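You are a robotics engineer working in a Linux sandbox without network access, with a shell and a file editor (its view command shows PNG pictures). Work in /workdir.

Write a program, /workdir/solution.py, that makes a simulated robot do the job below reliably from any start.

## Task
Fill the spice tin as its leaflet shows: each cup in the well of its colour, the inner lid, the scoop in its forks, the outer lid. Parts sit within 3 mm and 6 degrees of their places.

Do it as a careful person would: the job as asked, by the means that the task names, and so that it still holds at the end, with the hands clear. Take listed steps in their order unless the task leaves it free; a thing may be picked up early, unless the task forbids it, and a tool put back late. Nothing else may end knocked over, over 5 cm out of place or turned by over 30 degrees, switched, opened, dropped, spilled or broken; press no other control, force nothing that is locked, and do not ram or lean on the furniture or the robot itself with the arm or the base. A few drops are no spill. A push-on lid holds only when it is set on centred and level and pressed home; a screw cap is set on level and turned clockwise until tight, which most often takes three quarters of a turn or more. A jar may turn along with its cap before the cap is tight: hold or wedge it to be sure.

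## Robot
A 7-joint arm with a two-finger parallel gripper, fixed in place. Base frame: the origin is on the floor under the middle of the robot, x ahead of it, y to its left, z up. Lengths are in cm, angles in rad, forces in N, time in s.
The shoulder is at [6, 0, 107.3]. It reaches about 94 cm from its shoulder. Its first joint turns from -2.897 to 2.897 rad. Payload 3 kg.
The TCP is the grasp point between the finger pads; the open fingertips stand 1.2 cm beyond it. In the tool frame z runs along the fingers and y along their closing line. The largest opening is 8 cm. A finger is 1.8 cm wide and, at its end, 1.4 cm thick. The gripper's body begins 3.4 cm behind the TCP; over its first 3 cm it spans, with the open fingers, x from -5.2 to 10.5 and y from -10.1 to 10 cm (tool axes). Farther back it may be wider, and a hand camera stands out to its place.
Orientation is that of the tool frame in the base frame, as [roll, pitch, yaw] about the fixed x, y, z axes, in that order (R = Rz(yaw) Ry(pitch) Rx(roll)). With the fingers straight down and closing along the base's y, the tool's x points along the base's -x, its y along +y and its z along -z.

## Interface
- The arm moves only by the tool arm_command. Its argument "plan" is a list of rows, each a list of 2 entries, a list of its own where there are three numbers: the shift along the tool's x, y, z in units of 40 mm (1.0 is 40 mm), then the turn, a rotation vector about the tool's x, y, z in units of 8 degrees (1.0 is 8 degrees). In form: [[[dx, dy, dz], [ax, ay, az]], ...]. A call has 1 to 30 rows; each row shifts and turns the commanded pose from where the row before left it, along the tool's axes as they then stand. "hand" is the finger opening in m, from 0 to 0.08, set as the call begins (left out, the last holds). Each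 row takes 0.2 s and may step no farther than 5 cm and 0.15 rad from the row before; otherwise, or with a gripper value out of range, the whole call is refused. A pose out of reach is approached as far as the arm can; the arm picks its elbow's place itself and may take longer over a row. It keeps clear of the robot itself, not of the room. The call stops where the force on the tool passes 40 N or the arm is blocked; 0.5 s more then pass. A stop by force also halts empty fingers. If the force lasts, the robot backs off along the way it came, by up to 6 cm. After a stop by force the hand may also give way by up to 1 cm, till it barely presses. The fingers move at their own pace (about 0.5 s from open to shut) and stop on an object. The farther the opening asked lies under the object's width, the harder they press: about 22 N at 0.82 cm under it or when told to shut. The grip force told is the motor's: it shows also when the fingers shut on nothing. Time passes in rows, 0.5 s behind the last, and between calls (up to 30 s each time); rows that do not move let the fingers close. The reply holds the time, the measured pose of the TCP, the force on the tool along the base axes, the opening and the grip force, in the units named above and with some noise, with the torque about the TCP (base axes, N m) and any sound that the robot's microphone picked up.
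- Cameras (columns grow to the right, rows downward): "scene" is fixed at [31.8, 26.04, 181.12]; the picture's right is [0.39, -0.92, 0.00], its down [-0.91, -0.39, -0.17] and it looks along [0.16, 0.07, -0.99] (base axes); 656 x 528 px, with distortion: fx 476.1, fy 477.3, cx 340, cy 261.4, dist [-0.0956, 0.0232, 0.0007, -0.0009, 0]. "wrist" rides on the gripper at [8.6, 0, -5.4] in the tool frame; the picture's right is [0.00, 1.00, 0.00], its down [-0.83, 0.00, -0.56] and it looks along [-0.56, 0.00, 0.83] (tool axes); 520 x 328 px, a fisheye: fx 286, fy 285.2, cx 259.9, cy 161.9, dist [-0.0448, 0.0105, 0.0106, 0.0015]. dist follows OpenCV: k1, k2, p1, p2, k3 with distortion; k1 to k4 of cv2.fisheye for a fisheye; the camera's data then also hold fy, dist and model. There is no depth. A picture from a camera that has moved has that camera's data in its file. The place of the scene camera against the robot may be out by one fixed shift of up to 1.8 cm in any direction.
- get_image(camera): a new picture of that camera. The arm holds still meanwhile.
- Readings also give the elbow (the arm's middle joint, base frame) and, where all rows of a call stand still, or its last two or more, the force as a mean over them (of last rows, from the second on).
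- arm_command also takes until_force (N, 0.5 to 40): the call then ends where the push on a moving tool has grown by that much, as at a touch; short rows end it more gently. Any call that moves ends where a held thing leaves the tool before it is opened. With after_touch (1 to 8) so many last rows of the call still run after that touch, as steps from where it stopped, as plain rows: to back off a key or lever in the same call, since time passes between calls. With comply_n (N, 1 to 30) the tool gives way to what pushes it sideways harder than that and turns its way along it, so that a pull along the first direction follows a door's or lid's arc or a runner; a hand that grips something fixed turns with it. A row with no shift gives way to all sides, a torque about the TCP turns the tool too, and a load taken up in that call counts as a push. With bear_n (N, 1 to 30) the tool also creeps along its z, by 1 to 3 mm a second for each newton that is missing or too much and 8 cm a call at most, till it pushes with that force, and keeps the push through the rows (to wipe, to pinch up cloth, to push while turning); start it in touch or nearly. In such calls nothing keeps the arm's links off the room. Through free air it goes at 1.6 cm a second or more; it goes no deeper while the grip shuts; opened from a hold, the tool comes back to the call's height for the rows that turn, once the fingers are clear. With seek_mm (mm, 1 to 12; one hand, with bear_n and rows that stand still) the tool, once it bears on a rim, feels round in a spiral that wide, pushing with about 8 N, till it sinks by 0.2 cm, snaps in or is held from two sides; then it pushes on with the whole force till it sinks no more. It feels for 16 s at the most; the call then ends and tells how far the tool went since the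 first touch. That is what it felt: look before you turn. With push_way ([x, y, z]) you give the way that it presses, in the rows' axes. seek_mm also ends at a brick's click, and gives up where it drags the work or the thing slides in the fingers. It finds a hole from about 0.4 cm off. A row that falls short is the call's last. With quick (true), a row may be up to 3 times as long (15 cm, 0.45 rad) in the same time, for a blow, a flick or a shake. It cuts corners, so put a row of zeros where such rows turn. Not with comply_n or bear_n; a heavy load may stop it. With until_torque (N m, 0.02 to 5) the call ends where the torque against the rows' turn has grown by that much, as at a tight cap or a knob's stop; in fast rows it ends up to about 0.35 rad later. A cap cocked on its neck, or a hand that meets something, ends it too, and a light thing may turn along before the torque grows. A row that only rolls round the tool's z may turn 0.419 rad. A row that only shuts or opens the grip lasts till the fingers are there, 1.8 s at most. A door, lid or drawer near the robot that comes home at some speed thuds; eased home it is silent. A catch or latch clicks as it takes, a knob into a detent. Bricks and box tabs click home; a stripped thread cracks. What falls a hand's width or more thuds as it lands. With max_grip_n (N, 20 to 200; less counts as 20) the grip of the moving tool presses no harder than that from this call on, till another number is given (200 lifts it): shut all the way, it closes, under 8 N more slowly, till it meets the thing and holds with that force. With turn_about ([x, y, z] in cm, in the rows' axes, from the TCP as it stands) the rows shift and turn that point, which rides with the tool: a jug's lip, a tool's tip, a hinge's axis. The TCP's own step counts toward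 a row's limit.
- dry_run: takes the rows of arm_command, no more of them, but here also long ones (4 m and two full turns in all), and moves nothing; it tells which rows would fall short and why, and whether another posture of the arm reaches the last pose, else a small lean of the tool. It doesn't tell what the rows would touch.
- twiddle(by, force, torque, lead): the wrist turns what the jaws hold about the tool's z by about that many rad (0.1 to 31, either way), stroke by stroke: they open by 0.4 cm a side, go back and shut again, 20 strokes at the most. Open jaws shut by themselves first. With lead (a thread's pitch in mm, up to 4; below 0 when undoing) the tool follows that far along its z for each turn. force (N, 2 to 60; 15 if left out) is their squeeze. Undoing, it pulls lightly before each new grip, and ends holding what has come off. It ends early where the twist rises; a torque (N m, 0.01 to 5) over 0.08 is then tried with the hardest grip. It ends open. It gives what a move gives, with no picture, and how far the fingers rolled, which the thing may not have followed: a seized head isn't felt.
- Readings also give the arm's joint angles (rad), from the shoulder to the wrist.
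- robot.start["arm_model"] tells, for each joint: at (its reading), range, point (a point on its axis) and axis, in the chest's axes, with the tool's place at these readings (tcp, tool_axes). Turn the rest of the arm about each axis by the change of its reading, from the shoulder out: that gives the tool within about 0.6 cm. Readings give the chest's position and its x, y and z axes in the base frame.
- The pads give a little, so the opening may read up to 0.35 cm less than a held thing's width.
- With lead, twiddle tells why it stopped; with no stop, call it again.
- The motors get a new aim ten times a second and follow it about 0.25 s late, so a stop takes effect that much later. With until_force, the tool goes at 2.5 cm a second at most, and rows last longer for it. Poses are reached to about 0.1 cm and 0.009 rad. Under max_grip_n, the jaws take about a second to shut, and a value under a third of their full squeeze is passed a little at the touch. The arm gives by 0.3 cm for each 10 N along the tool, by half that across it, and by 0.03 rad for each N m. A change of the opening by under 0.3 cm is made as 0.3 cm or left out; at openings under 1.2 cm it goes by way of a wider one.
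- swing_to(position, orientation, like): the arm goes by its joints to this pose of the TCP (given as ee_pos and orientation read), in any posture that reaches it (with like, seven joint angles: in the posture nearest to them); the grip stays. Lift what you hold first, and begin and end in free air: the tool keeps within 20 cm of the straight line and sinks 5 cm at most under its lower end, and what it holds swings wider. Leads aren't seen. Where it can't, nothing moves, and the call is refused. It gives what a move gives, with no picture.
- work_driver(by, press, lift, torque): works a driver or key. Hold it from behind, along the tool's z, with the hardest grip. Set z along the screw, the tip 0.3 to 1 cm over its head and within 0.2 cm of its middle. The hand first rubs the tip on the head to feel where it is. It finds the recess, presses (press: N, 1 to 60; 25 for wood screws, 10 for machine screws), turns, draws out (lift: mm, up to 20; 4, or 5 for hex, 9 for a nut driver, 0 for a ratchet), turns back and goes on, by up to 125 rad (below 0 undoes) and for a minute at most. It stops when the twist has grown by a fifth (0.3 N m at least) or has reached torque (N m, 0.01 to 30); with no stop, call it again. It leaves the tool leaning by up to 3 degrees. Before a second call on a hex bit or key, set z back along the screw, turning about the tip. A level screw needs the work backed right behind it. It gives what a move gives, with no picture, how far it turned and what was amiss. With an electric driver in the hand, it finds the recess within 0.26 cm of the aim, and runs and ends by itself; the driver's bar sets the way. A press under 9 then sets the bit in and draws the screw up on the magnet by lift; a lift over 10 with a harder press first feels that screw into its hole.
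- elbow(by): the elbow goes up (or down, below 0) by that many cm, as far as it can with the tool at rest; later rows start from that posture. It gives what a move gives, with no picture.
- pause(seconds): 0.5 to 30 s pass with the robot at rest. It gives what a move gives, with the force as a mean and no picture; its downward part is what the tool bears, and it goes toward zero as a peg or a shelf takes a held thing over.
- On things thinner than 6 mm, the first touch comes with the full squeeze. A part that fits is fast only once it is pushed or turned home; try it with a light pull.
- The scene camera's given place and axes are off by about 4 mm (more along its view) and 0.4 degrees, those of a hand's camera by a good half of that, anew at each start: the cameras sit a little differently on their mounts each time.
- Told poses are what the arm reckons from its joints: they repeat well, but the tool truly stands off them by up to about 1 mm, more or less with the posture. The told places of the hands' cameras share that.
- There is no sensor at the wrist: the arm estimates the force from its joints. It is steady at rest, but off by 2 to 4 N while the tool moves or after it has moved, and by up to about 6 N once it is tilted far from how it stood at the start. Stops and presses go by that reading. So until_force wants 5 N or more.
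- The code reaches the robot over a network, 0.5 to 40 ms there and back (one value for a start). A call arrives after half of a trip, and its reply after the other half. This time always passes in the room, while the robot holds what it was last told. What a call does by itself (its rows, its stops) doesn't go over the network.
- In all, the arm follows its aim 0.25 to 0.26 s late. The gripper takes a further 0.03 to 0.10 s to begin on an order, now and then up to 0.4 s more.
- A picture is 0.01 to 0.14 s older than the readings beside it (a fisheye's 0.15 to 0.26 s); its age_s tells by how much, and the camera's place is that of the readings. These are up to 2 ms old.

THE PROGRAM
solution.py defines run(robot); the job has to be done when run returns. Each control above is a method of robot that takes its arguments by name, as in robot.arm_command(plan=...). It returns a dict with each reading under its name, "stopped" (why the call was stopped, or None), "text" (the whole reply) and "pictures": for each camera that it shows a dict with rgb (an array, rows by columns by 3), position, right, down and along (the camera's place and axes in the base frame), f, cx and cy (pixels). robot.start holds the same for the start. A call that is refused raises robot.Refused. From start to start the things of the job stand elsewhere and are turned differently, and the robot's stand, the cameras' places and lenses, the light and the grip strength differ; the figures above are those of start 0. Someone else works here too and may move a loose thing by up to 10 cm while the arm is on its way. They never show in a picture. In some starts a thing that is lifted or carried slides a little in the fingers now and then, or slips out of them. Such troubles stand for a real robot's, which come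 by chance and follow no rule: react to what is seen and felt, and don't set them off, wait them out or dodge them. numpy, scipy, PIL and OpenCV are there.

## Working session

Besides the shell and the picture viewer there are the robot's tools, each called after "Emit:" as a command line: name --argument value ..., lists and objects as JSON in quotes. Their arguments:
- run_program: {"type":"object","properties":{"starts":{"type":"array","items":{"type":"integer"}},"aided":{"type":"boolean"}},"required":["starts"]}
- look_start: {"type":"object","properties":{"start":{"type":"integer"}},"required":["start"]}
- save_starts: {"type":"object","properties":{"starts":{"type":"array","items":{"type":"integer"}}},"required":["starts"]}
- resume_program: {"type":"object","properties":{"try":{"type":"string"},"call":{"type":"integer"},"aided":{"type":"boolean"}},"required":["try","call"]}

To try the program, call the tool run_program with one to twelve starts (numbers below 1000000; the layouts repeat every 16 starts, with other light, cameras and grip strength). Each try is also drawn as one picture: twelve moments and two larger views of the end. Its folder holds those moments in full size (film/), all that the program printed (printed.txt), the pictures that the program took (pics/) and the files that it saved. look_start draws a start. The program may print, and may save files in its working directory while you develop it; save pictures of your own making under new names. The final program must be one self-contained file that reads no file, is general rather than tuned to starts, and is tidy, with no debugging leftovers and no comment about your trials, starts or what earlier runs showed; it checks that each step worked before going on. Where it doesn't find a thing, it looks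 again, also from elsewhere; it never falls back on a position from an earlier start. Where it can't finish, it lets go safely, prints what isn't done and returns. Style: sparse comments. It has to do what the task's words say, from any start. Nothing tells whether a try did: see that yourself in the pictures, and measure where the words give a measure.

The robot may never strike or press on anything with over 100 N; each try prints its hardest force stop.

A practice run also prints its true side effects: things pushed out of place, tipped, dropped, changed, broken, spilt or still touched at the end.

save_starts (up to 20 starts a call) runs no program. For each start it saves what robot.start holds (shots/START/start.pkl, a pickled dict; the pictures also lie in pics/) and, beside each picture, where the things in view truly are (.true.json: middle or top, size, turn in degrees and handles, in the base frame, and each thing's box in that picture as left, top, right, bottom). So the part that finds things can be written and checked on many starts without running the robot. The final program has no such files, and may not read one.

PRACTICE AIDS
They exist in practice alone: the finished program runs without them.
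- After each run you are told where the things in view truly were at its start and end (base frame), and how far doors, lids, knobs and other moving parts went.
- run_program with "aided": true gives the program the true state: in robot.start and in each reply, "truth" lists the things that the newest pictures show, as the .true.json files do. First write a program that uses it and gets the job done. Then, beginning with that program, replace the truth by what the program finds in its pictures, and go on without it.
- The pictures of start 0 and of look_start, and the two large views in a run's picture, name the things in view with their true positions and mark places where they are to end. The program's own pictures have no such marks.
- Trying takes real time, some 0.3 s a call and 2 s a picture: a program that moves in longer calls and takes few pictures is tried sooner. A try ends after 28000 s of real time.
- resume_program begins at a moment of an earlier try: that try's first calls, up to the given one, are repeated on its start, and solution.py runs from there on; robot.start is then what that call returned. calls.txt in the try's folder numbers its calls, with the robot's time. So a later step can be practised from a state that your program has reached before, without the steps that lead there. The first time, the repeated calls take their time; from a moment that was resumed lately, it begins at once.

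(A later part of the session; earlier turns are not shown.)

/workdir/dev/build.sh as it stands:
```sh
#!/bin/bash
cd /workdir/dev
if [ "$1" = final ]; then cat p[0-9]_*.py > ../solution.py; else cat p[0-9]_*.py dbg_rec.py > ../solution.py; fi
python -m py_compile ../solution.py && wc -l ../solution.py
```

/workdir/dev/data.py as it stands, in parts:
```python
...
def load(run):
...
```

```bash
cd /workdir/dev && cat p3_find.py p4_arm.py p5_plan.py
```

```text
# ---------------------------------------------------------------- finding

@lru_cache(32)
def circles(view, radii, height):
    """Middles of level circles of these radii at this height, each with the share of it that shows as an edge."""
    cell, extent = min(0.09 + 0.03 * radii[0], 0.25), 10 + 1.1 * (view.eye[2] - height)
    span = np.arange(-extent, extent, cell)
    grid = np.dstack([*np.meshgrid(view.eye[0] + span, view.eye[1] + span), np.full([len(span)] * 2, height)])
    plan = view.colours(view.project(grid))
    seen = cv2.erode(view.sees(grid).astype(np.float32), None)
    dx, dy = (cv2.Sobel(plan, -1, *order, scale=0.125) for order in [(1, 0), (0, 1)])
    weight = seen / ((dx * dx + dy * dy).sum(2) + 6)
    fields = (dx * dx - dy * dy).sum(2) * weight, (2 * dx * dy).sum(2) * weight
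    reach = int(max(radii) / cell) + 3
    y, x = np.mgrid[-reach:reach + 1, -reach:reach + 1]
    band = sum(np.exp(-0.5 * (np.hypot(x, y) - radius / cell) ** 2) for radius in radii)
    band /= band.sum()
    double = 2 * np.arctan2(y, x)
    total, shown = (sum(cv2.filter2D(image, -1, kernel, borderType=cv2.BORDER_CONSTANT) for image, kernel in pairs)
                    for pairs in [zip(fields, (band * np.cos(double), band * np.sin(double))), [(seen, band)]])
    share = total / np.maximum(shown, 0.8)
    peaks = (share == cv2.dilate(share, np.ones((15, 15)))) & (share > 0.3)
    return list(zip(share[peaks], grid[peaks]))


def off_colour(shape, poses, views):
    """For each pose, how far the patches are from their colours; about 0.4 tells one spice from the next."""
    spots, wanted = (np.array(column) for column in zip(*shape.patches))
    points = np.array([apply(pose, spots) for pose in poses])
    misses = []
    for view in views:
        seen = np.array([view.sees(some, placed(pose, shape.drums)) for some, pose in zip(points, poses)])
        colours = view.colours(view.project(points).reshape(len(poses), -1, 2)).reshape(points.shape)
        red, green, blue = np.moveaxis(np.log((colours + 8) / (wanted[:, None] + 8)), -1, 0)
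        miss = np.linalg.norm([red - green, blue - green, 0.1 * (red + green + blue)], axis=0)
        misses.append(np.ma.array(miss, mask=~seen))
    return np.ma.median(np.ma.median(np.ma.concatenate(misses, 2), 2), 1).filled(np.inf)


def facing(views, point):
    """The two views that look most steeply down on the point."""
    seeing = [view for view in views if view.sees(point[None])[0]]
    return sorted(seeing, key=lambda view: -unit(view.eye - point)[2])[:2]


def spot(shape, views, levels):
    """Likely poses of a part in the pictures, with its origin at one of these heights; the likeliest first."""
    marks = [mark for view, level in product(views, levels) for mark in circles(view, shape.radii, level + shape.rise)]
    tried, ranked = [], []
    for _, point in sorted(marks, key=lambda mark: -mark[0])[:120]:
        near = facing(views, point)
        if not near or any(np.linalg.norm(point - other) < 0.7 for other in tried):
            continue
        tried.append(point)
        origin = shift(*point - shape.rise * Z)
        guesses = [origin @ turn(2 * np.pi * i / shape.turns * Z) for i in range(shape.turns)]
        misses = off_colour(shape, guesses, near[:1])
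        fits = [fit(shape, guesses[i], near, shape.spread) for i in np.argsort(misses)[:3] if misses[i] < 0.36]
        ranked += [(score - 0.7 * off_colour(shape, [pose], near)[0], pose) for pose, score in fits]
    poses = []
    for merit, pose in sorted(ranked, key=lambda entry: -entry[0]):
        if merit > 0.2 and all(apart(pose, other) > 2 for other in poses):
            poses.append(pose)
    return poses


def confirm(shape, guess, views):
    """The part's exact pose, or None if the pictures don't bear the guess out."""
    scatter = np.array(shape.spread) * [0.1, 0.1, 0.3, 1, 1, 0.1]
    pose, score = polish(shape, guess, views, shape.spread, scatter)
    each = [fit(shape, pose, [view], [1e-3] * 6, reaches=(1.5,)).score for view in views]
    return pose if score > 0.47 and min(each) > 0.36 and off_colour(shape, [pose], views)[0] < 0.3 else None
# ---------------------------------------------------------------- arm

SHOULDER = np.array([6.0, 0.0, 107.3])
WRIST_BACK, WRIST_SIDE = 20.7, 8.8
STRETCH = (23.5, 70.6)
TWIST = (-124 * DEG, 222 * DEG)
FINGERS_DOWN = turn(np.pi * Y)
CAMERA_PLACE, CAMERA_PITCH = np.array([8.6, 0.0, -5.4]), 34 * DEG


def tool_pose(point, heading, lean=0.0):
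    """The camera looks toward heading; a positive lean points the fingers that way too."""
    return shift(*point) @ turn(heading * Z) @ turn(-lean * Y) @ FINGERS_DOWN


def bearing(point):
    return np.arctan2(point[..., 1] - SHOULDER[1], point[..., 0] - SHOULDER[0])


def twist_of(tool):
    """The hand's heading against the way from the shoulder to it."""
    return wrap(yaw_of(tool @ FINGERS_DOWN) - bearing(tool[..., :3, 3]), np.mean(TWIST))


def stretch_of(tool):
    """How far the wrist is from the shoulder."""
    x, y, z = np.einsum("...ij,...i->j...", tool[..., :3, :3], SHOULDER - tool[..., :3, 3])
    return np.hypot(np.hypot(x, y) - WRIST_SIDE, z + WRIST_BACK)


def reachable(tool):
    stretch, twist = stretch_of(tool), twist_of(tool)
    return (STRETCH[0] <= stretch) & (stretch <= STRETCH[1]) & (TWIST[0] <= twist) & (twist <= TWIST[1])


def view_pose(target, twist, pitch, distance):
    """A reachable pose whose camera aims at target, as near as may be to this pitch from the vertical."""
    heading = bearing(target) + twist
    for angle in sorted(np.arange(0, 62, 2) * DEG, key=lambda a: abs(a - pitch)):
        eye = target - distance * apply(turn(heading * Z), [np.sin(angle), 0, -np.cos(angle)])
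        tool = tool_pose(eye, heading, angle - CAMERA_PITCH) @ shift(*-CAMERA_PLACE)
        if reachable(tool):
            return tool
    raise Trouble("a place is out of sight")


def arc(start, end):
    """The way from start to end round the shoulder, with the wrist turning within its range."""
    def split(tool):
        x, y = tool[:2, 3] - SHOULDER[:2]
        way, twist = bearing(tool[:3, 3]), twist_of(tool)
        slant = step_to(turn((way + twist) * Z), tool @ FINGERS_DOWN)[3:]
        return np.array([np.hypot(x, y), way, tool[2, 3], twist, *slant])

    first, last = split(start), split(end)

    def at(share):
        radius, way, height, twist, *slant = first + share * (last - first)
        return (shift(*SHOULDER[:2], height) @ turn(way * Z) @ shift(radius) @ turn(twist * Z)
                @ turn(slant) @ FINGERS_DOWN)
    return at


def row(start, end):
    step = step_to(start, end)
    return [(step[:3] / 4).tolist(), (step[3:] / (8 * DEG)).tolist()]


class Arm:
    """Keeps track of the measured pose and of the commanded one (aim), from which the rows count."""

    def __init__(self, robot):
        self.robot = robot
        self.note(robot.start)
        self.aim = self.pose

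    def note(self, reply):
        self.pose = shift(*reply["ee_pos"]) @ turn(Rotation.from_euler("xyz", reply["orientation"]).as_rotvec())
        self.gap = reply["finger_gap"]
        self.stopped = reply["stopped"]

    def miss(self, tool):
        return np.linalg.norm(self.pose[:3, 3] - tool[:3, 3])

    def follow(self, path, **options):
        """Runs through the poses; false if the robot stopped on the way."""
        for first in range(0, len(path), 30):
            part = path[first:first + 30]
            self.note(self.robot.arm_command(plan=[row(a, b) for a, b in zip([self.aim] + part, part)], **options))
            if self.stopped:
                self.aim = self.pose
                return False
            self.aim = part[-1]
        astray = self.miss(self.aim) > 0.4 or np.linalg.norm(step_to(self.aim, self.pose)[3:]) > 1.5 * DEG
        self.aim = self.pose if astray else between(self.aim, self.pose, 0.3)
        return True

    def move(self, tool, pace=3.5):
        """A smooth move through free air."""
        way = arc(self.aim, tool)
        probe = [way(share) for share in np.linspace(0, 1, 11)]
        steps = [step_to(a, b) for a, b in zip(probe, probe[1:])]
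        length = 10 * max(max(np.linalg.norm(step[:3]) / pace, np.linalg.norm(step[3:]) / 0.14) for step in steps)
        count = int(1.5 * length) + 1
        path = [way(3 * s * s - 2 * s ** 3) for s in np.arange(1, count + 1) / count]
        if not self.follow(path + [tool] * 3):
            raise Trouble(f"a move was stopped ({self.stopped})")
        if self.miss(tool) > 0.6:
            raise Trouble("a move fell short")

    def settle(self, tool):
        """Moves there and works off the joints' stiction."""
        for _ in range(4):
            self.move(tool)
            if self.miss(tool) < 0.05:
                break
            self.aim = between(self.aim, self.pose, 0.5)

    def feel(self, tool, force=6.0, pace=0.4):
        """A straight, slow move that ends at a touch; true if there was one."""
        count = int(np.linalg.norm(tool[:3, 3] - self.aim[:3, 3]) / pace) + 1
        return not self.follow([between(self.aim, tool, (i + 1) / count) for i in range(count)], until_force=force)

    def fingers(self, gap):
        self.follow([self.aim] * 3, hand=float(np.clip(gap, 0, 8)) / 100)




# ---------------------------------------------------------------- grasps

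# width, opening, release: finger gaps when holding, taking and letting go
# bites: where on the part the pads' middles may close, the best first
# spins: how many ways round the hand may stand to the part
# play: how far the part may sit off its planned pose in the fingers
# foot: how far the part reaches below its origin
# wrong_way: the cost of setting the part down turned otherwise than its place
Grip = namedtuple("Grip", "width opening release bites spins play foot wrong_way")
CUP_GRIP = Grip(4.55, 6.0, 5.0, [(x, 0, z) for z in (-1.4, -1.0, -0.6) for x in (0, -0.33, 0.33)], 24,
                play=(0.3, 0.04, 0.5, 0.005, 0.15, 1e-3), foot=CUP_HEIGHT, wrong_way=0)
GRIPS = {**dict.fromkeys(CUPS, CUP_GRIP),
         "inner lid": Grip(2.0, 3.6, 3.0, [(0, 0, 1.65), (0, 0, 1.85)], 24,
                           play=(0.1, 0.1, 0.3, 0.03, 0.03, 0.1), foot=0, wrong_way=12),
         "scoop": Grip(1.1, 2.6, 2.0, [(-3.51, 0, 0.2)], 2,
                       play=(0.3, 0.04, 0.3, 0.01, 0.12, 0.01), foot=0.55, wrong_way=np.inf),
         "outer lid": Grip(2.75, 4.4, 3.8, [(0, 0, 4.7), (0, 0, 4.95)], 24,
                           play=(0.15, 0.04, 0.3, 0.005, 0.05, 1e-3), foot=0, wrong_way=0)}
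PAD_MIDDLE = 0.6
CARRY_HEIGHT = 82.5


def hand_points(gap):
    """Points on the fingers and under the hand's body, each with the room it should have."""
    fingers = [[x, side * (gap / 2 + share * max(1.4, 1.05 + 0.52 * up)), 1.2 - up, 0.5]
               for x, side, share, up in product((-0.9, 0.9), (-1, 1), (0, 0.5, 1), (0, 0.7, 1.2, 2, 2.8))]
    body = [[x, y, -3.4, 1.5] for x, y in product(np.linspace(-5.2, 10.5, 6), np.linspace(-10, 10, 7))]
    return np.hsplit(np.array(fingers + body), [3])


def awkwardness(tools, gap, drums):
    """The cost of each tool pose: infinite if out of reach or in collision."""
    hand, room = hand_points(gap)
    points = hand @ np.swapaxes(tools[..., :3, :3], -1, -2) + tools[..., None, :3, 3]
    lowest = points[..., room[:, 0] > 1, 2].min(-1)
    possible = reachable(tools) & reachable(shift(z=8) @ tools) & (lowest > BOARD + 1)
    cost = ((twist_of(tools) / (110 * DEG)) ** 2 + 0.25 * np.maximum(82 - lowest, 0)
            + 0.3 * np.maximum(stretch_of(tools) - STRETCH[1] + 3, 0))
    middle = tools[..., :3, 3].reshape(-1, 3).mean(0)
    for drum in drums:
        if apart(drum.pose, shift(*middle)) < drum.radius + 18:
            local = apply(inverse(drum.pose), points)
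            out = np.hypot(local[..., 0], local[..., 1]) - drum.radius
            distance = np.maximum(np.abs(out) - 0.12 if drum.hollow else out, local[..., 2] - drum.height)
            shortage = np.maximum(1 - distance / room[:, 0], 0).max(-1)
            cost += 3 * shortage ** 2
            possible &= shortage < 1.25
    return np.where(possible, cost, np.inf)


def spins(grip):
    return np.array([turn(2 * np.pi * i / grip.spins * Z) for i in range(grip.spins)])


def plan_grasp(name, pose, target, drums, whim):
    """The part's pose, turned to suit the hand if it is round, and the tool's pose on it; whim varies the choice."""
    grip, own = GRIPS[name], SHAPES[name].drums
    options = list(product(range(len(grip.bites)), np.arange(-44, 45, 4) * DEG))
    grasps = np.array([shift(*grip.bites[i]) @ turn(pitch * Y) @ FINGERS_DOWN @ shift(z=-PAD_MIDDLE)
                       for i, pitch in options])
    hub = shift(*grip.bites[0][:2])
    ways = hub @ spins(grip) @ inverse(hub)
    grasps = ways @ grasps[:, None]
    take = awkwardness(pose @ grasps, grip.opening, drums + placed(pose, own))
    leave = awkwardness(target @ grasps, grip.release, drums + placed(target, own))
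    leave = np.minimum(leave, leave.min(1, keepdims=True) + grip.wrong_way)
    taste = [(grip.bites[i][2] - grip.bites[0][2]) * 1.2 + abs(grip.bites[i][0] - grip.bites[0][0]) + 3 * abs(pitch)
             for i, pitch in options]
    cost = take + leave + np.array(taste)[:, None] + whim * np.random.default_rng().random(take.shape)
    option, spin = np.unravel_index(cost.argmin(), cost.shape)
    if np.isinf(cost[option, spin]):
        raise Trouble(f"no way to grip the {name}")
    return pose @ ways[spin] if grip.wrong_way == 0 else pose, pose @ grasps[option, spin]


def plan_turn(name, hold, target, drums):
    """The turn on its place with which the held part can best be set down."""
    grip = GRIPS[name]
    ways = spins(grip)
    cost = awkwardness(target @ ways @ inverse(hold), grip.release, drums)
    cost[1:] += grip.wrong_way
    if np.isinf(cost.min()):
        raise Trouble(f"no room to set the {name} down")
    return ways[cost.argmin()]
```

```bash
cd /workdir/dev && cat p6_job.py dbg_rec.py
```

```text
# ---------------------------------------------------------------- the job

SEATS = {**{name: well @ shift(z=CUP_HEIGHT) for name, well in WELLS.items()},
         "inner lid": shift(z=4.3), "scoop": shift(2.21, FORKS_Y, 1.55), "outer lid": shift(z=3.5)}
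SWEEP = [(40, 36, 112, 12), (13, 36, 112, 12), (-13, 36, 112, 12), (-40, 36, 112, 12),
         (-30, 52, 110, 25), (0, 52, 110, 25), (30, 52, 110, 25)]
Load = namedtuple("Load", "name hold source")


class Job:
    def __init__(self, robot):
        self.robot, self.arm = robot, Arm(robot)
        self.mount = np.zeros(6)
        self.places = {}
        self.surveys = 0
        self.done = []
        self.load = None

    def shape(self, name):
        return tin(self.done) if name == "tin" else SHAPES[name]

    def target(self, name):
        return levelled(self.places["inner lid" if name == "scoop" else "tin"][0]) @ SEATS[name]

    def obstacles(self, name):
        return [drum for other, poses in self.places.items() if poses and other not in [name, *self.cups_in()]
                for drum in placed(poses[0], self.shape(other).drums)]

    def cups_in(self):
        return [name for name in self.done if name in CUPS]

    # ------------------------------------------------------------ looking

    def look(self):
        picture = self.robot.get_image(camera="wrist")["pictures"]["wrist"]
        return View(picture, self.mount, placed(self.arm.pose, finger_drums(self.arm.gap)))

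    def look_at(self, pose, twist, distance, pitch=28):
        self.arm.move(view_pose(pose[:3, 3], twist * DEG, pitch * DEG, distance))
        return self.look()

    def survey(self):
        """Sweeps over the counter where the scene camera points, and notes likely places of what is left to do."""
        scene = self.robot.start["pictures"]["scene"]
        aimed = scene["position"] + scene["along"] * (BOARD - scene["position"][2]) / scene["along"][2]
        aside = (0, 12, -12)[self.surveys % 3]
        self.surveys += 1
        views = []
        for way, radius, height, pitch in SWEEP:
            heading = bearing(aimed) + (way + aside) * DEG
            eye = apply(shift(*SHOULDER[:2]) @ turn(heading * Z), [radius, 0, height])
            self.arm.move(tool_pose(eye, heading, pitch * DEG - CAMERA_PITCH) @ shift(*-CAMERA_PLACE))
            views.append(self.look())
        for name in ["tin", *SHAPES]:
            if name not in self.done:
                shape = self.shape(name)
                self.places[name] = spot(shape, views, [shape.level])[:3] or self.places.get(name, [])

    def inspect(self, name, guess):
        """Looks closely from two sides, and follows the part if it has moved; None if it is not about."""
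        shape = self.shape(name)
        levels = [shape.level] + [guess[2, 3]] * int(abs(guess[2, 3] - shape.level) > 1)
        for _ in range(3):
            middle = guess @ shift(z=shape.rise)
            views = [self.look_at(middle, twist, 16 + max(shape.radii) * 0.8) for twist in (-35, 35)]
            poses = (confirm(shape, pose, views) for pose in spot(shape, views, levels)[:2])
            pose = next((pose for pose in poses if pose is not None), None)
            if pose is not None and apart(pose, guess) < 4:
                return pose
            poses = [pose] if pose is not None else spot(shape, [self.look_at(middle, 0, 32, 20)], levels)
            if not poses:
                return None
            guess = poses[0]
        return None

    def locate(self, name):
        for attempt in range(3):
            if attempt:
                self.survey()
            for guess in self.places[name]:
                pose = self.inspect(name, guess)
                if pose is not None:
                    self.places[name] = [pose]
                    return pose
        raise Trouble(f"the {name} was not found")

    def calibrate(self):
        """Learns how the camera sits on the hand from views all round the tin."""
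        shape = self.shape("tin")
        for _ in range(3):
            guess = next(iter(self.places["tin"]), None)
            if guess is not None:
                guess = shift(*guess[:2, 3], COUNTER) @ turn(yaw_of(guess) * Z)
                views = [self.look_at(guess @ shift(z=2.4), *view) for view in [(-80, 21), (10, 25, 15), (100, 21)]]
                pose, _ = fit(shape, guess, views, (1, 1, 0.05, 0.002, 0.002, 0.1),
                              reaches=(10, 8, 6, 4, 3, 2, 1.5, 1.5), calibrate=True)
                if confirm(shape, pose, views) is not None:
                    self.mount, self.places["tin"] = views[0].mount, [pose]
                    return
            self.survey()
        raise Trouble("the tin was not found")

    # ------------------------------------------------------------ handling

    def over(self, tool, part, name):
        """The tool's pose with the part lifted clear of all else."""
        return shift(z=max(CARRY_HEIGHT + GRIPS[name].foot - part[2, 3], 3)) @ tool

    def take(self, name, pose, whim):
        grip, shape = GRIPS[name], SHAPES[name]
        if tilt_of(pose) < 5 * DEG and name in CUPS:
            pose = levelled(pose)
        pose, tool = plan_grasp(name, pose, self.target(name), self.obstacles(name), whim)
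        grasp = inverse(pose) @ tool
        self.arm.move(self.over(tool, pose, name))
        self.arm.fingers(grip.opening)
        self.arm.settle(pose @ shift(z=3.5) @ grasp)
        pose, score = fit(shape, pose, [self.look()], (0.15, 0.15, 0.05, 0.01, 0.01, min(0.02, shape.spread[5])))
        if score < 0.35:
            raise Trouble(f"the {name} has moved")
        self.arm.settle(pose @ shift(z=3) @ grasp)
        if self.arm.feel(pose @ grasp, 8) and self.arm.miss(pose @ grasp) > 0.3:
            raise Trouble(f"the way down to the {name} is blocked")
        self.arm.settle(pose @ grasp)
        self.arm.fingers(0)
        self.load = Load(name, inverse(grasp), pose)
        self.check_grip()
        self.arm.move(self.over(self.arm.aim, pose, name), pace=1.5)
        self.check_grip()

    def check_grip(self):
        name = self.load.name
        if self.arm.gap < 0.5 * GRIPS[name].width:
            self.load = None
            raise Trouble(f"the {name} is not in the fingers")

    def look_in_hand(self):
        """Measures how the part sits in the fingers; gives the view, with the part as a blocker."""
        self.check_grip()
        name, hold, _ = self.load
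        view, play = self.look(), np.array(GRIPS[name].play)
        pose, score = polish(SHAPES[name], self.arm.pose @ hold, [view], play, play * (play > 0.045))
        if score > 0.3:
            self.load = self.load._replace(hold=inverse(self.arm.pose) @ pose)
        view.blockers += placed(self.arm.pose @ self.load.hold, SHAPES[name].drums)
        return view

    def follow_tin(self, view):
        """Brings the tin's place up to date; false if it has moved far."""
        shape, last = self.shape("tin"), self.places["tin"][0]
        pose, score = fit(shape, last, [view], (0.3, 0.3, 0.05, 0.003, 0.003, 0.02))
        if score < 0.42:
            self.arm.move(shift(z=6) @ self.arm.aim)
            view = self.look_in_hand()
            poses = spot(shape, [view], [shape.level])
            pose = confirm(shape, poses[0], [view]) if poses else None
            if pose is None:
                raise Trouble("the tin has moved")
        self.places["tin"] = [pose]
        return apart(pose, last) < 1

    def line_up(self):
        """Brings the held part just over its place; gives the pose that it is to end in."""
        name = self.load.name
        for _ in range(3):
            way = plan_turn(name, self.load.hold, self.target(name), self.obstacles(name))
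            seat = self.target(name) @ way
            self.arm.move(self.over(seat @ inverse(self.load.hold), seat, name), pace=2.5)
            view = self.look_in_hand()
            if name not in CUPS or self.follow_tin(view):
                seat = self.target(name) @ way
                self.arm.settle(shift(z=2.2) @ seat @ inverse(self.load.hold))
                self.look_in_hand()
                return seat
        raise Trouble("the tin keeps moving")

    def lower(self, seat):
        """Lowers the part till it bears; gives how high over the seat it stands."""
        tool = seat @ inverse(self.load.hold)
        self.arm.settle(shift(z=1.7) @ tool)
        for _ in range(2):
            touched = self.arm.feel(shift(*self.arm.aim[:3, 3] - tool[:3, 3]) @ shift(z=tool[2, 3] - 0.8 - self.arm.aim[2, 3]) @ tool)
            height = self.arm.pose[2, 3] - tool[2, 3]
            if height < 0.25:
                break
        self.check_grip()
        return height if touched else -np.inf

    def let_go(self):
        name = self.load.name
        self.arm.fingers(GRIPS[name].release)
        self.places[name] = [self.arm.pose @ self.load.hold]
        self.load = None
        self.arm.feel(shift(z=2.5) @ self.arm.aim, 10)
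        self.stand_off()

    def stand_off(self):
        self.arm.move(shift(z=max(88 - self.arm.aim[2, 3], 0)) @ self.arm.aim)
        self.arm.fingers(8)

    def deliver(self):
        name = self.load.name
        for nudge in [(0, 0), (0, 0), (0.1, 0), (-0.05, 0.09), (-0.05, -0.09)]:
            seat = self.line_up()
            height = self.lower(shift(*nudge) @ seat)
            if -0.6 < height < 0.25:
                return self.let_go()
            self.arm.move(self.over(self.arm.aim, seat, name), pace=1.5)
            if height < 0:
                break
        raise Trouble(f"the {name} does not go into its place")

    def put_back(self):
        name, hold, source = self.load
        self.arm.move(self.over(self.arm.aim, self.arm.pose @ hold, name))
        self.arm.move(self.over(source @ inverse(hold), source, name), pace=2.5)
        self.look_in_hand()
        self.lower(source)
        self.let_go()

    def in_place(self, name, pose):
        error = step_to(self.target(name), pose)
        askew = abs(error[5]) > 4 * DEG and GRIPS[name].wrong_way > 0
        return np.hypot(*error[:2]) < 0.3 and abs(error[2]) < 0.35 and tilt_of(pose) < 5 * DEG and not askew

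    def put(self, name):
        for attempt in range(6):
            try:
                pose = self.locate(name)
                if self.in_place(name, pose):
                    return self.done.append(name)
                self.take(name, pose, whim=0.5 * attempt)
                self.deliver()
            except Trouble as trouble:
                print(f"Trying again: {trouble}.")
                self.recover()
        raise Trouble(f"the {name} could not be put in its place")

    def recover(self):
        if self.load:
            self.put_back()
        self.arm.fingers(max(self.arm.gap, 3))
        self.stand_off()

    def work(self):
        self.arm.fingers(8)
        self.survey()
        self.calibrate()
        middle, *ring_cups = CUPS
        for name in [middle, *ring_cups[::2], *ring_cups[1::2], "inner lid", "scoop", "outer lid"]:
            self.put(name)


def run(robot):
    job = Job(robot)
    try:
        job.work()
    except Trouble as trouble:
        print(f"Stopped: {trouble}. Not done: {', '.join(name for name in SHAPES if name not in job.done)}.")


# ---------------------------------------------------------------- development recorder
import pickle as _pickle, time as _time
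np.set_printoptions(precision=2, suppress=True, linewidth=220)
_ALIAS = {"tin": "round spice tin", "scoop": "wooden spice scoop"}


class _Rec:
    def __init__(self, robot):
        self._r = robot
        self.start = robot.start
        self.Refused = robot.Refused
        self.log = [("start", {}, robot.start)]
        self.truth = {t["name"]: t for t in robot.start.get("truth", [])}
        self.pics = 0
        self.notes = []

    def __getattr__(self, name):
        f = getattr(self._r, name)
        def call(**kw):
            r = f(**kw)
            self.log.append((name, kw, r))
            self.pics += name == "get_image"
            for t in r.get("truth", []):
                self.truth[t["name"]] = t
            snd = [l for l in r.get("text", "").splitlines() if "sound" in l or "heard" in l]
            if snd: _say("SOUND", snd)
            return r
        return call

    def save(self):
        _pickle.dump(self.log, open("log.pkl", "wb"))
        _pickle.dump(self.notes, open("notes.pkl", "wb"))


_R = None
_out = []
def _say(*a):
    _out.append(f"[{len(_R.log) - 1} p{_R.pics}] " + " ".join(str(x) for x in a))
def _err(name, pose):
    t = _R.truth.get(_ALIAS.get(name, name))
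    if t is None or "size" not in t: return f"at {pose[:3, 3]} tilt {tilt_of(pose) / DEG:.1f}"
    c = apply(pose, [0, 0, -1.8] if name in CUPS else [-2.21, 0, 0] if name == "scoop" else [0, 0, t["size"][2] / 2])
    yaw = "" if name in CUPS or name == "outer lid" else f" dyaw {wrap(yaw_of(pose) - t['yaw'] * DEG) / DEG:.1f}"
    return f"true {t['centre']} err {c - t['centre']} tilt {tilt_of(pose) / DEG:.1f}/{t['tilt']}{yaw}"
def _wrap(owner, name, report):
    f = owner[name] if isinstance(owner, dict) else getattr(owner, name)
    def g(*a, **k):
        try:
            r = f(*a, **k)
        except Trouble as e:
            _say("TROUBLE in", name, e)
            raise
        report(r, *a, **k)
        return r
    owner.__setitem__(name, g) if isinstance(owner, dict) else setattr(owner, name, g)
_last = {}
_wrap(globals(), "polish", lambda r, *a, **k: _last.update(polish=r.score))
_wrap(globals(), "fit", lambda r, *a, **k: _last.update(fit=r.score))
def _hold(j):
    h = inverse(j.load.hold)
    return f"tool in part {h[:3, 3]} rot {step_to(FINGERS_DOWN, h)[3:] / DEG}"
_wrap(Job, "survey", lambda r, j: _say("survey", {n[:4]: len(p) for n, p in j.places.items()}))
_wrap(Job, "calibrate", lambda r, j: _say("mount", j.mount[:3], j.mount[3:] / DEG, _err("tin", j.places["tin"][0]), f"score {_last['polish']:.2f}"))
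_wrap(Job, "inspect", lambda r, j, n, g: _say("inspect", n, "NONE" if r is None else _err(n, r), f"score {_last['polish']:.2f}"))
_wrap(globals(), "plan_grasp", lambda r, n, *a: _say("  grasp", n, (inverse(r[0]) @ r[1])[:3, 3], f"lean {180 - tilt_of(r[1]) / DEG:.0f} twist {twist_of(r[1]) / DEG:.0f} stretch {stretch_of(r[1]):.1f}"))
_wrap(Job, "take", lambda r, j, n, *a, **k: _say("  took", n, f"gap {j.arm.gap:.2f} last look {_last['fit']:.2f}"))
def _inhand(r, j):
    _R.notes.append(("hand", _R.pics, j.load.name, j.arm.pose @ j.load.hold, j.mount))
    _say("  hand", _hold(j), f"score {_last['polish']:.2f} gap {j.arm.gap:.2f}", _err(j.load.name, j.arm.pose @ j.load.hold))
_wrap(Job, "look_in_hand", _inhand)
_wrap(Job, "follow_tin", lambda r, j, v: _say("  tin", r, _err("tin", j.places["tin"][0]), f"score {_last['fit']:.2f}"))
_wrap(Job, "lower", lambda r, j, s: _say("  lower", f"height {r:.2f} twist {twist_of(j.arm.pose) / DEG:.0f} stretch {stretch_of(j.arm.pose):.1f} off", ((j.arm.pose @ j.load.hold)[:2, 3] - s[:2, 3]), "F", _R.log[-1][2].get("ft_force")))
_wrap(Job, "in_place", lambda r, j, n, p: apart(p, j.target(n)) < 3 and _say("  in place", r, step_to(j.target(n), p)[:3], step_to(j.target(n), p)[3:] / DEG))
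_run = run


def run(robot):
    global _R
    _R = _Rec(robot)
    try:
        _run(_R)
    finally:
        _R.save()
        open("debug.txt", "w").write("\n".join(_out) + "\n")
        print("cpu", round(_time.process_time(), 1), "pics", _R.pics, "calls", len(_R.log))
```

```bash
cd /workdir/dev && ./build.sh && ls ../runs | tail -5
```

```text
940 ../solution.py
007_start25
007_start27
007_start28
007_start29
007_start30
```

Emit:
run_program --starts '[0]' --aided true

```text
start 0: the program ran to its end; ended at 166 s after 95 calls; force stops 0; side effects: none; picture: runs/008_start0/film.png
truly, at the start (base frame, cm): round spice tin middle [53.0, 28.9, 76.4], turned 51.0 degrees; turmeric cup middle [55.9, 7.4, 76.6], turned 87.0 degrees; chilli cup middle [43.2, 41.5, 76.6], turned -26.0 degrees; cardamom cup middle [71.1, -7.4, 76.6], turned -116.0 degrees; salt cup middle [24.8, 52.4, 76.6], turned -107.0 degrees; cumin cup middle [59.6, 0.2, 76.3], turned 156.0 degrees; mustard seed cup middle [27.9, 42.5, 76.6], turned -57.0 degrees; rose petal cup middle [70.9, 7.3, 76.6], turned -45.0 degrees; inner lid middle [42.9, 67.6, 75.9], turned 25.0 degrees; wooden spice scoop middle [34.3, 49.5, 75.9], turned -44.0 degrees; outer lid middle [79.8, 16.2, 77.7], turned -45.0 degrees; tiffin lid middle [16.4, 58.5, 75.4], turned 135.0 degrees; red tiffin tin middle [5.4, 62.3, 76.3], turned -45.0 degrees
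truly, at the end (base frame, cm): round spice tin middle [53.1, 28.9, 76.4], turned 51.0 degrees; turmeric cup middle [53.2, 28.9, 76.2], turned 78.0 degrees; chilli cup middle [45.3, 41.0, 76.3], turned -47.0 degrees; cardamom cup middle [71.1, -7.4, 76.6], turned -116.0 degrees; salt cup middle [24.8, 52.4, 76.6], turned -107.0 degrees; cumin cup middle [59.6, 0.2, 76.3], turned 156.0 degrees; mustard seed cup middle [27.9, 42.5, 76.6], turned -57.0 degrees; rose petal cup middle [70.9, 7.3, 76.6], turned -45.0 degrees; inner lid middle [42.9, 67.6, 75.9], turned 25.0 degrees; wooden spice scoop middle [34.3, 49.5, 75.9], turned -44.0 degrees; outer lid middle [79.8, 16.2, 77.7], turned -45.0 degrees; spice board middle [36.9, 52.6, 74.7], turned -44.0 degrees; tiffin lid middle [16.4, 58.5, 75.4], turned 135.0 degrees; blue napkin middle [25.7, 74.4, 76.6], its own corners [[24.4, 75.5, 74.0], [33.2, 79.3, 74.5], [24.9, 81.5, 74.1], [17.8, 73.8, 74.7]], 14% lying open; spice tin leaflet middle [80.5, 54.4, 87.3], turned -39.0 degrees; red tiffin tin middle [5.4, 62.3, 76.3], turned -45.0 degrees
Trying again: a move was stopped (stopped in row 7: the held thing left the tool; the commanded pose is now the measured one).
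Stopped: the chilli cup is not in the fingers. Not done: chilli cup, cardamom cup, salt cup, cumin cup, mustard seed cup, rose petal cup, inner lid, scoop, outer lid.
cpu 16.0 pics 24 calls 96
```

```bash
cd /workdir/runs/008_start0 && cat debug.txt && tail -30 calls.txt && ls
```

```text
[15 p7] survey {'tin': 1, 'turm': 1, 'chil': 1, 'card': 2, 'salt': 3, 'cumi': 2, 'must': 3, 'rose': 1, 'inne': 2, 'scoo': 3, 'oute': 1}
[21 p10] mount [ 0.08 -0.33  0.07] [-0.22  0.09 -0.13] true [53.0, 28.9, 76.4] err [0.07 0.05 0.  ] tilt 0.1/0 dyaw 0.2 score 0.73
[26 p12] inspect turmeric cup true [55.9, 7.4, 76.6] err [ 0.01 -0.05  0.01] tilt 0.9/0 score 0.75
[26 p12]   grasp turmeric cup [ 0.   0.  -0.8] lean 0 twist 7 stretch 42.6
[42 p13]   took turmeric cup gap 4.55 last look 0.61
[44 p14]   hand tool in part [ 0.05  0.01 -0.96] rot [-0.05  2.53  0.  ] score 0.49 gap 4.55 true [53.1, 28.9, 84.3] err [0.   0.03 0.14] tilt 2.3/1
[44 p14]   tin True true [53.0, 28.9, 76.4] err [0.11 0.06 0.  ] tilt 0.2/0 dyaw 0.2 score 0.68
[47 p15]   hand tool in part [ 0.06  0.02 -1.  ] rot [-0.04  2.54  0.  ] score 0.55 gap 4.55 true [53.1, 29.0, 78.3] err [ 0.   -0.02  0.17] tilt 0.1/2
[50 p15]   lower height 0.26 twist 5 stretch 48.3 off [0.02 0.03] F [0.1, -0.1, 1.9]
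[53 p16]   hand tool in part [ 0.05  0.02 -1.  ] rot [-0.02  3.78  0.  ] score 0.49 gap 4.55 true [53.1, 29.0, 84.1] err [ 0.05 -0.    0.21] tilt 1.3/2
[53 p16]   tin True true [53.1, 28.9, 76.4] err [0.05 0.05 0.02] tilt 0.2/0 dyaw 0.1 score 0.70
[58 p17]   hand tool in part [ 0.08 -0.   -1.04] rot [-0.    2.96  0.  ] score 0.52 gap 4.55 true [53.2, 28.9, 78.2] err [-0.01  0.05  0.24] tilt 1.2/3
[61 p17]   lower height 0.29 twist 4 stretch 48.5 off [ 0.02 -0.01] F [-0.1, 0.5, -0.5]
[64 p18]   hand tool in part [-0.09  0.02 -0.8 ] rot [-0.05  2.99  0.  ] score 0.47 gap 4.55 true [53.2, 28.9, 84.0] err [0.13 0.02 0.05] tilt 0.3/2
[64 p18]   tin True true [53.1, 28.9, 76.4] err [ 0.04  0.03 -0.  ] tilt 0.2/0 dyaw 0.2 score 0.69
[66 p19]   hand tool in part [-0.09  0.02 -0.83] rot [0.   2.59 0.  ] score 0.52 gap 4.55 true [53.0, 28.9, 78.4] err [0.15 0.02 0.05] tilt 0.7/2
[71 p19]   lower height 0.04 twist -25 stretch 48.3 off [ 0.09 -0.01] F [0.4, -0.8, 3.3]
[79 p21] inspect turmeric cup true [53.2, 28.9, 76.2] err [-0.01  0.01  0.08] tilt 1.6/0 score 0.61
[79 p21]   in place True [-0.04 -0.06  0.09] [  0.85  -1.47 -51.19]
[83 p23] inspect chilli cup true [43.2, 41.5, 76.6] err [ 0.04  0.12 -0.15] tilt 2.8/0 score 0.52
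[83 p23]   grasp chilli cup [ 0.  -0.  -0.4] lean 0 twist -3 stretch 47.8
[93 p24] TROUBLE in take a move was stopped (stopped in row 7: the held thing left the tool; the commanded pose is now the measured one)
[95 p24] TROUBLE in look_in_hand the chilli cup is not in the fingers
66 121.1 s get_image
67 122.5 s arm_command
68 123.8 s arm_command
69 125.2 s arm_command
70 126.5 s arm_command
71 128.3 s arm_command
72 129.6 s arm_command
73 131.7 s arm_command
74 133.6 s arm_command
75 134.9 s arm_command
76 136.4 s arm_command
77 136.5 s get_image
78 140.4 s arm_command
79 140.4 s get_image
80 143.9 s arm_command
81 143.9 s get_image
82 147.9 s arm_command
83 147.9 s get_image
84 151.3 s arm_command
85 152.6 s arm_command
86 154.1 s arm_command
87 154.1 s get_image
88 155.5 s arm_command
89 157.6 s arm_command
90 158.9 s arm_command
91 160.2 s arm_command
92 161.5 s arm_command
93 163.2 s arm_command
94 164.8 s arm_command
95 166.3 s arm_command
calls.txt
debug.txt
film
film.png
log.pkl
notes.pkl
pics
printed.txt
solution.py
```

View /workdir/runs/008_start0/film.png

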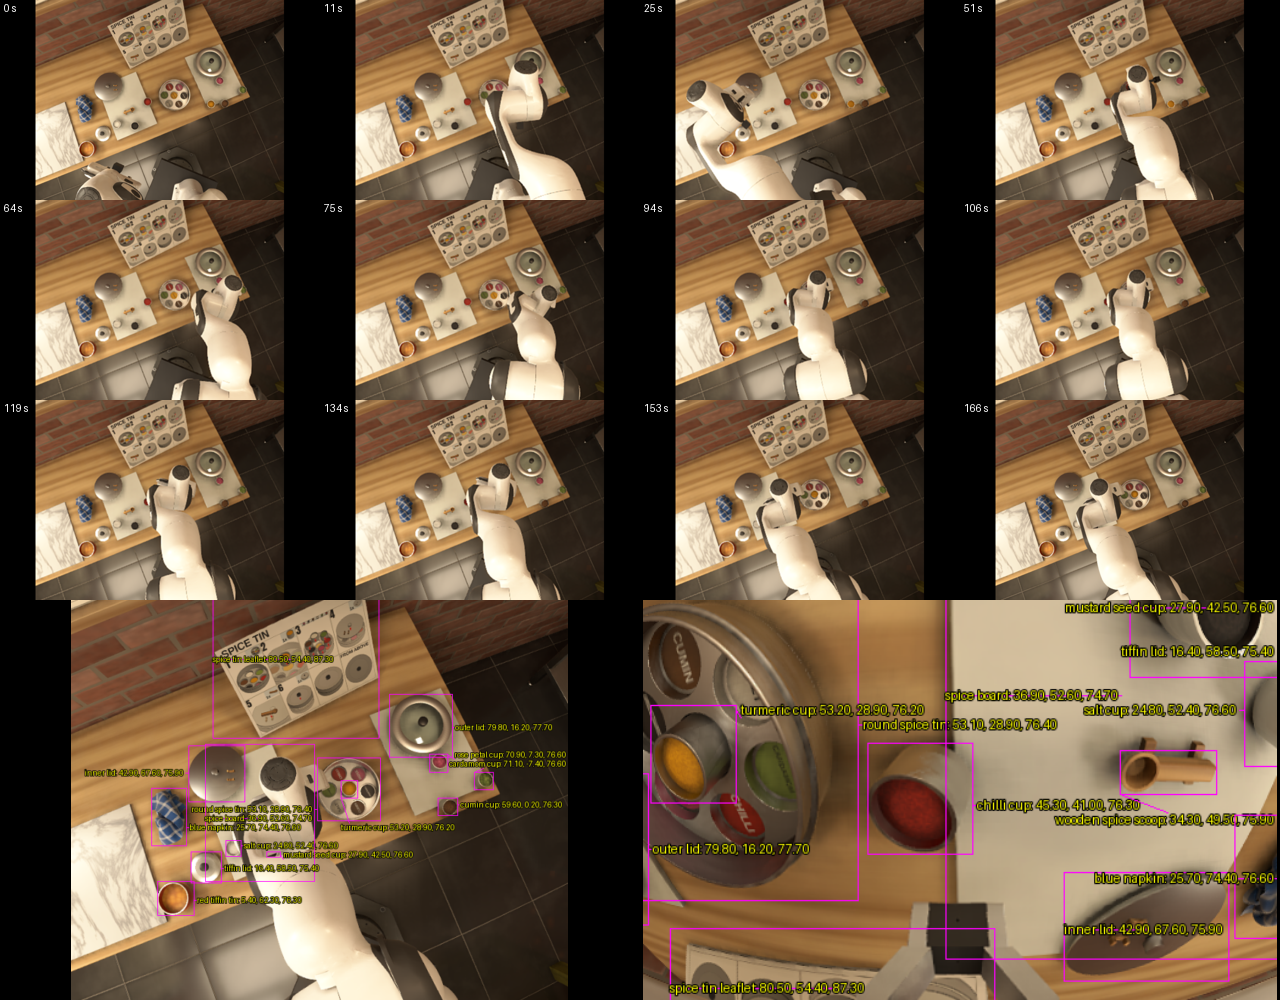

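```bash
cd /workdir/dev && cat > show.py <<'E'
import pickle,sys,numpy as np
np.set_printoptions(precision=2,suppress=True,linewidth=200)
run=sys.argv[1]; a=int(sys.argv[2]); b=int(sys.argv[3])
log=pickle.load(open(f'/workdir/runs/{run}/log.pkl','rb'))
names=sys.argv[4:] 
for i in range(a,min(b+1,len(log))):
    n,kw,r=log[i]
    k={x:(len(v) if x=='plan' else v) for x,v in kw.items()}
    s=f"{i} t{r['time_s']:.1f} {n[:7]} {k} pos {np.array(r['ee_pos'])} F {np.array(r['ft_force'])} gap {r['finger_gap']} gf {r['finger_force']} {r['stopped'] or ''}"
    for t in r.get('truth',[]):
        if any(t['name'].startswith(x) for x in names): s+=f"\n      {t['name']} {t.get('centre')} tilt {t.get('tilt')} yaw {t.get('yaw')}"
    print(s)
E
python show.py 008_start0 83 95 chilli; python - <<'E'
import pickle
log=pickle.load(open('/workdir/runs/008_start0/log.pkl','rb'))
print(log[93][2]['text']); print(log[92][2]['text']); print(log[49][2]['text']); print(log[50][2]['text'])
E
```

```text
time_s: 163.2
ee_pos: [43.27, 41.58, 85.05]
orientation: [-3.142, 0.005, -2.355]
ft_force: [-0.8, 0.3, -1.9]
ft_torque: [-0.05, 0.08, -0.16]
finger_gap: 0.0
finger_force: 17.6
joint angles: [1.136, 0.394, -0.288, 2.192, 0.202, 0.574, -0.087]
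elbow: [16.31, 16.7, 133.4]
joints allow a turn about the tool's z of: [2.618, -4.363]
chest position: [0.01, -0.01, 107.28]
chest axes: [[1.0, 0.0, 0.0], [0.0, 1.0, 0.0], [0.0, 0.0, 1.0]]
stopped in row 7: the held thing left the tool; the commanded pose is now the measured one
time_s: 161.5
ee_pos: [43.3, 41.58, 77.9]
orientation: [-3.142, 0.003, -2.355]
ft_force: [0.3, 0.7, 0.9]
mean force: [0.3, 0.75, 0.91]
ft_torque: [0.14, 0.02, -0.08]
finger_gap: 4.58
finger_force: 21.9
joint angles: [1.096, 0.564, -0.232, 2.157, 0.288, 0.445, -0.148]
elbow: [18.5, 20.2, 129.72]
joints allow a turn about the tool's z of: [2.618, -4.363]
chest position: [0.01, -0.01, 107.28]
chest axes: [[1.0, 0.0, 0.0], [0.0, 1.0, 0.0], [0.0, 0.0, 1.0]]
time_s: 98.7
ee_pos: [53.15, 29.01, 77.27]
orientation: [-3.14, -0.044, -2.506]
ft_force: [-0.7, 0.2, 2.5]
ft_torque: [-0.05, -0.11, -0.21]
finger_gap: 4.55
finger_force: 22.0
joint angles: [0.902, 0.595, -0.321, 2.133, 0.367, 0.511, -0.333]
elbow: [23.01, 17.38, 129.08]
joints allow a turn about the tool's z of: [2.793, -4.189]
chest position: [0.01, -0.01, 107.28]
chest axes: [[1.0, 0.0, 0.0], [0.0, 1.0, 0.0], [0.0, 0.0, 1.0]]
stopped in row 6: the force on the tool changed by as much as was asked; the commanded pose now lies on the row's line, as far along as the tool got
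time_s: 99.7
ee_pos: [53.17, 29.04, 77.26]
orientation: [3.14, -0.043, -2.51]
ft_force: [0.1, -0.1, 1.9]
ft_torque: [0.05, 0.09, -0.12]
finger_gap: 4.55
finger_force: 22.3
joint angles: [0.899, 0.595, -0.318, 2.129, 0.368, 0.515, -0.332]
elbow: [23.1, 17.32, 129.11]
joints allow a turn about the tool's z of: [2.793, -4.189]
chest position: [0.0, -0.01, 107.28]
chest axes: [[1.0, 0.0, 0.0001], [0.0, 1.0, 0.0], [-0.0001, 0.0, 1.0]]
stopped in row 2: the force on the tool changed by as much as was asked; the commanded pose now lies on the row's line, as far along as the tool gotTraceback (most recent call last):
  File "/workdir/dev/show.py", line 9, in <module>
    s=f"{i} t{r['time_s']:.1f} {n[:7]} {k} pos {np.array(r['ee_pos'])} F {np.array(r['ft_force'])} gap {r['finger_gap']} gf {r['finger_force']} {r['stopped'] or ''}"
              ~^^^^^^^^^^
KeyError: 'time_s'
```

```bash
cd /workdir/dev && python show.py 008_start0 26 72 turmeric; ls ../runs/008_start0/pics | head -40
```

```text
000_scene.json
000_scene.png
000_wrist.json
000_wrist.png
004_wrist.json
004_wrist.png
006_wrist.json
006_wrist.png
009_wrist.json
009_wrist.png
011_wrist.json
011_wrist.png
014_wrist.json
014_wrist.png
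016_wrist.json
016_wrist.png
019_wrist.json
019_wrist.png
022_wrist.json
022_wrist.png
024_wrist.json
024_wrist.png
027_wrist.json
027_wrist.png
031_wrist.json
031_wrist.png
034_wrist.json
034_wrist.png
040_wrist.json
040_wrist.png
056_wrist.json
056_wrist.png
060_wrist.json
060_wrist.png
067_wrist.json
067_wrist.png
073_wrist.json
073_wrist.png
081_wrist.json
081_wrist.pngTraceback (most recent call last):
  File "/workdir/dev/show.py", line 9, in <module>
    s=f"{i} t{r['time_s']:.1f} {n[:7]} {k} pos {np.array(r['ee_pos'])} F {np.array(r['ft_force'])} gap {r['finger_gap']} gf {r['finger_force']} {r['stopped'] or ''}"
              ~^^^^^^^^^^
KeyError: 'time_s'
```

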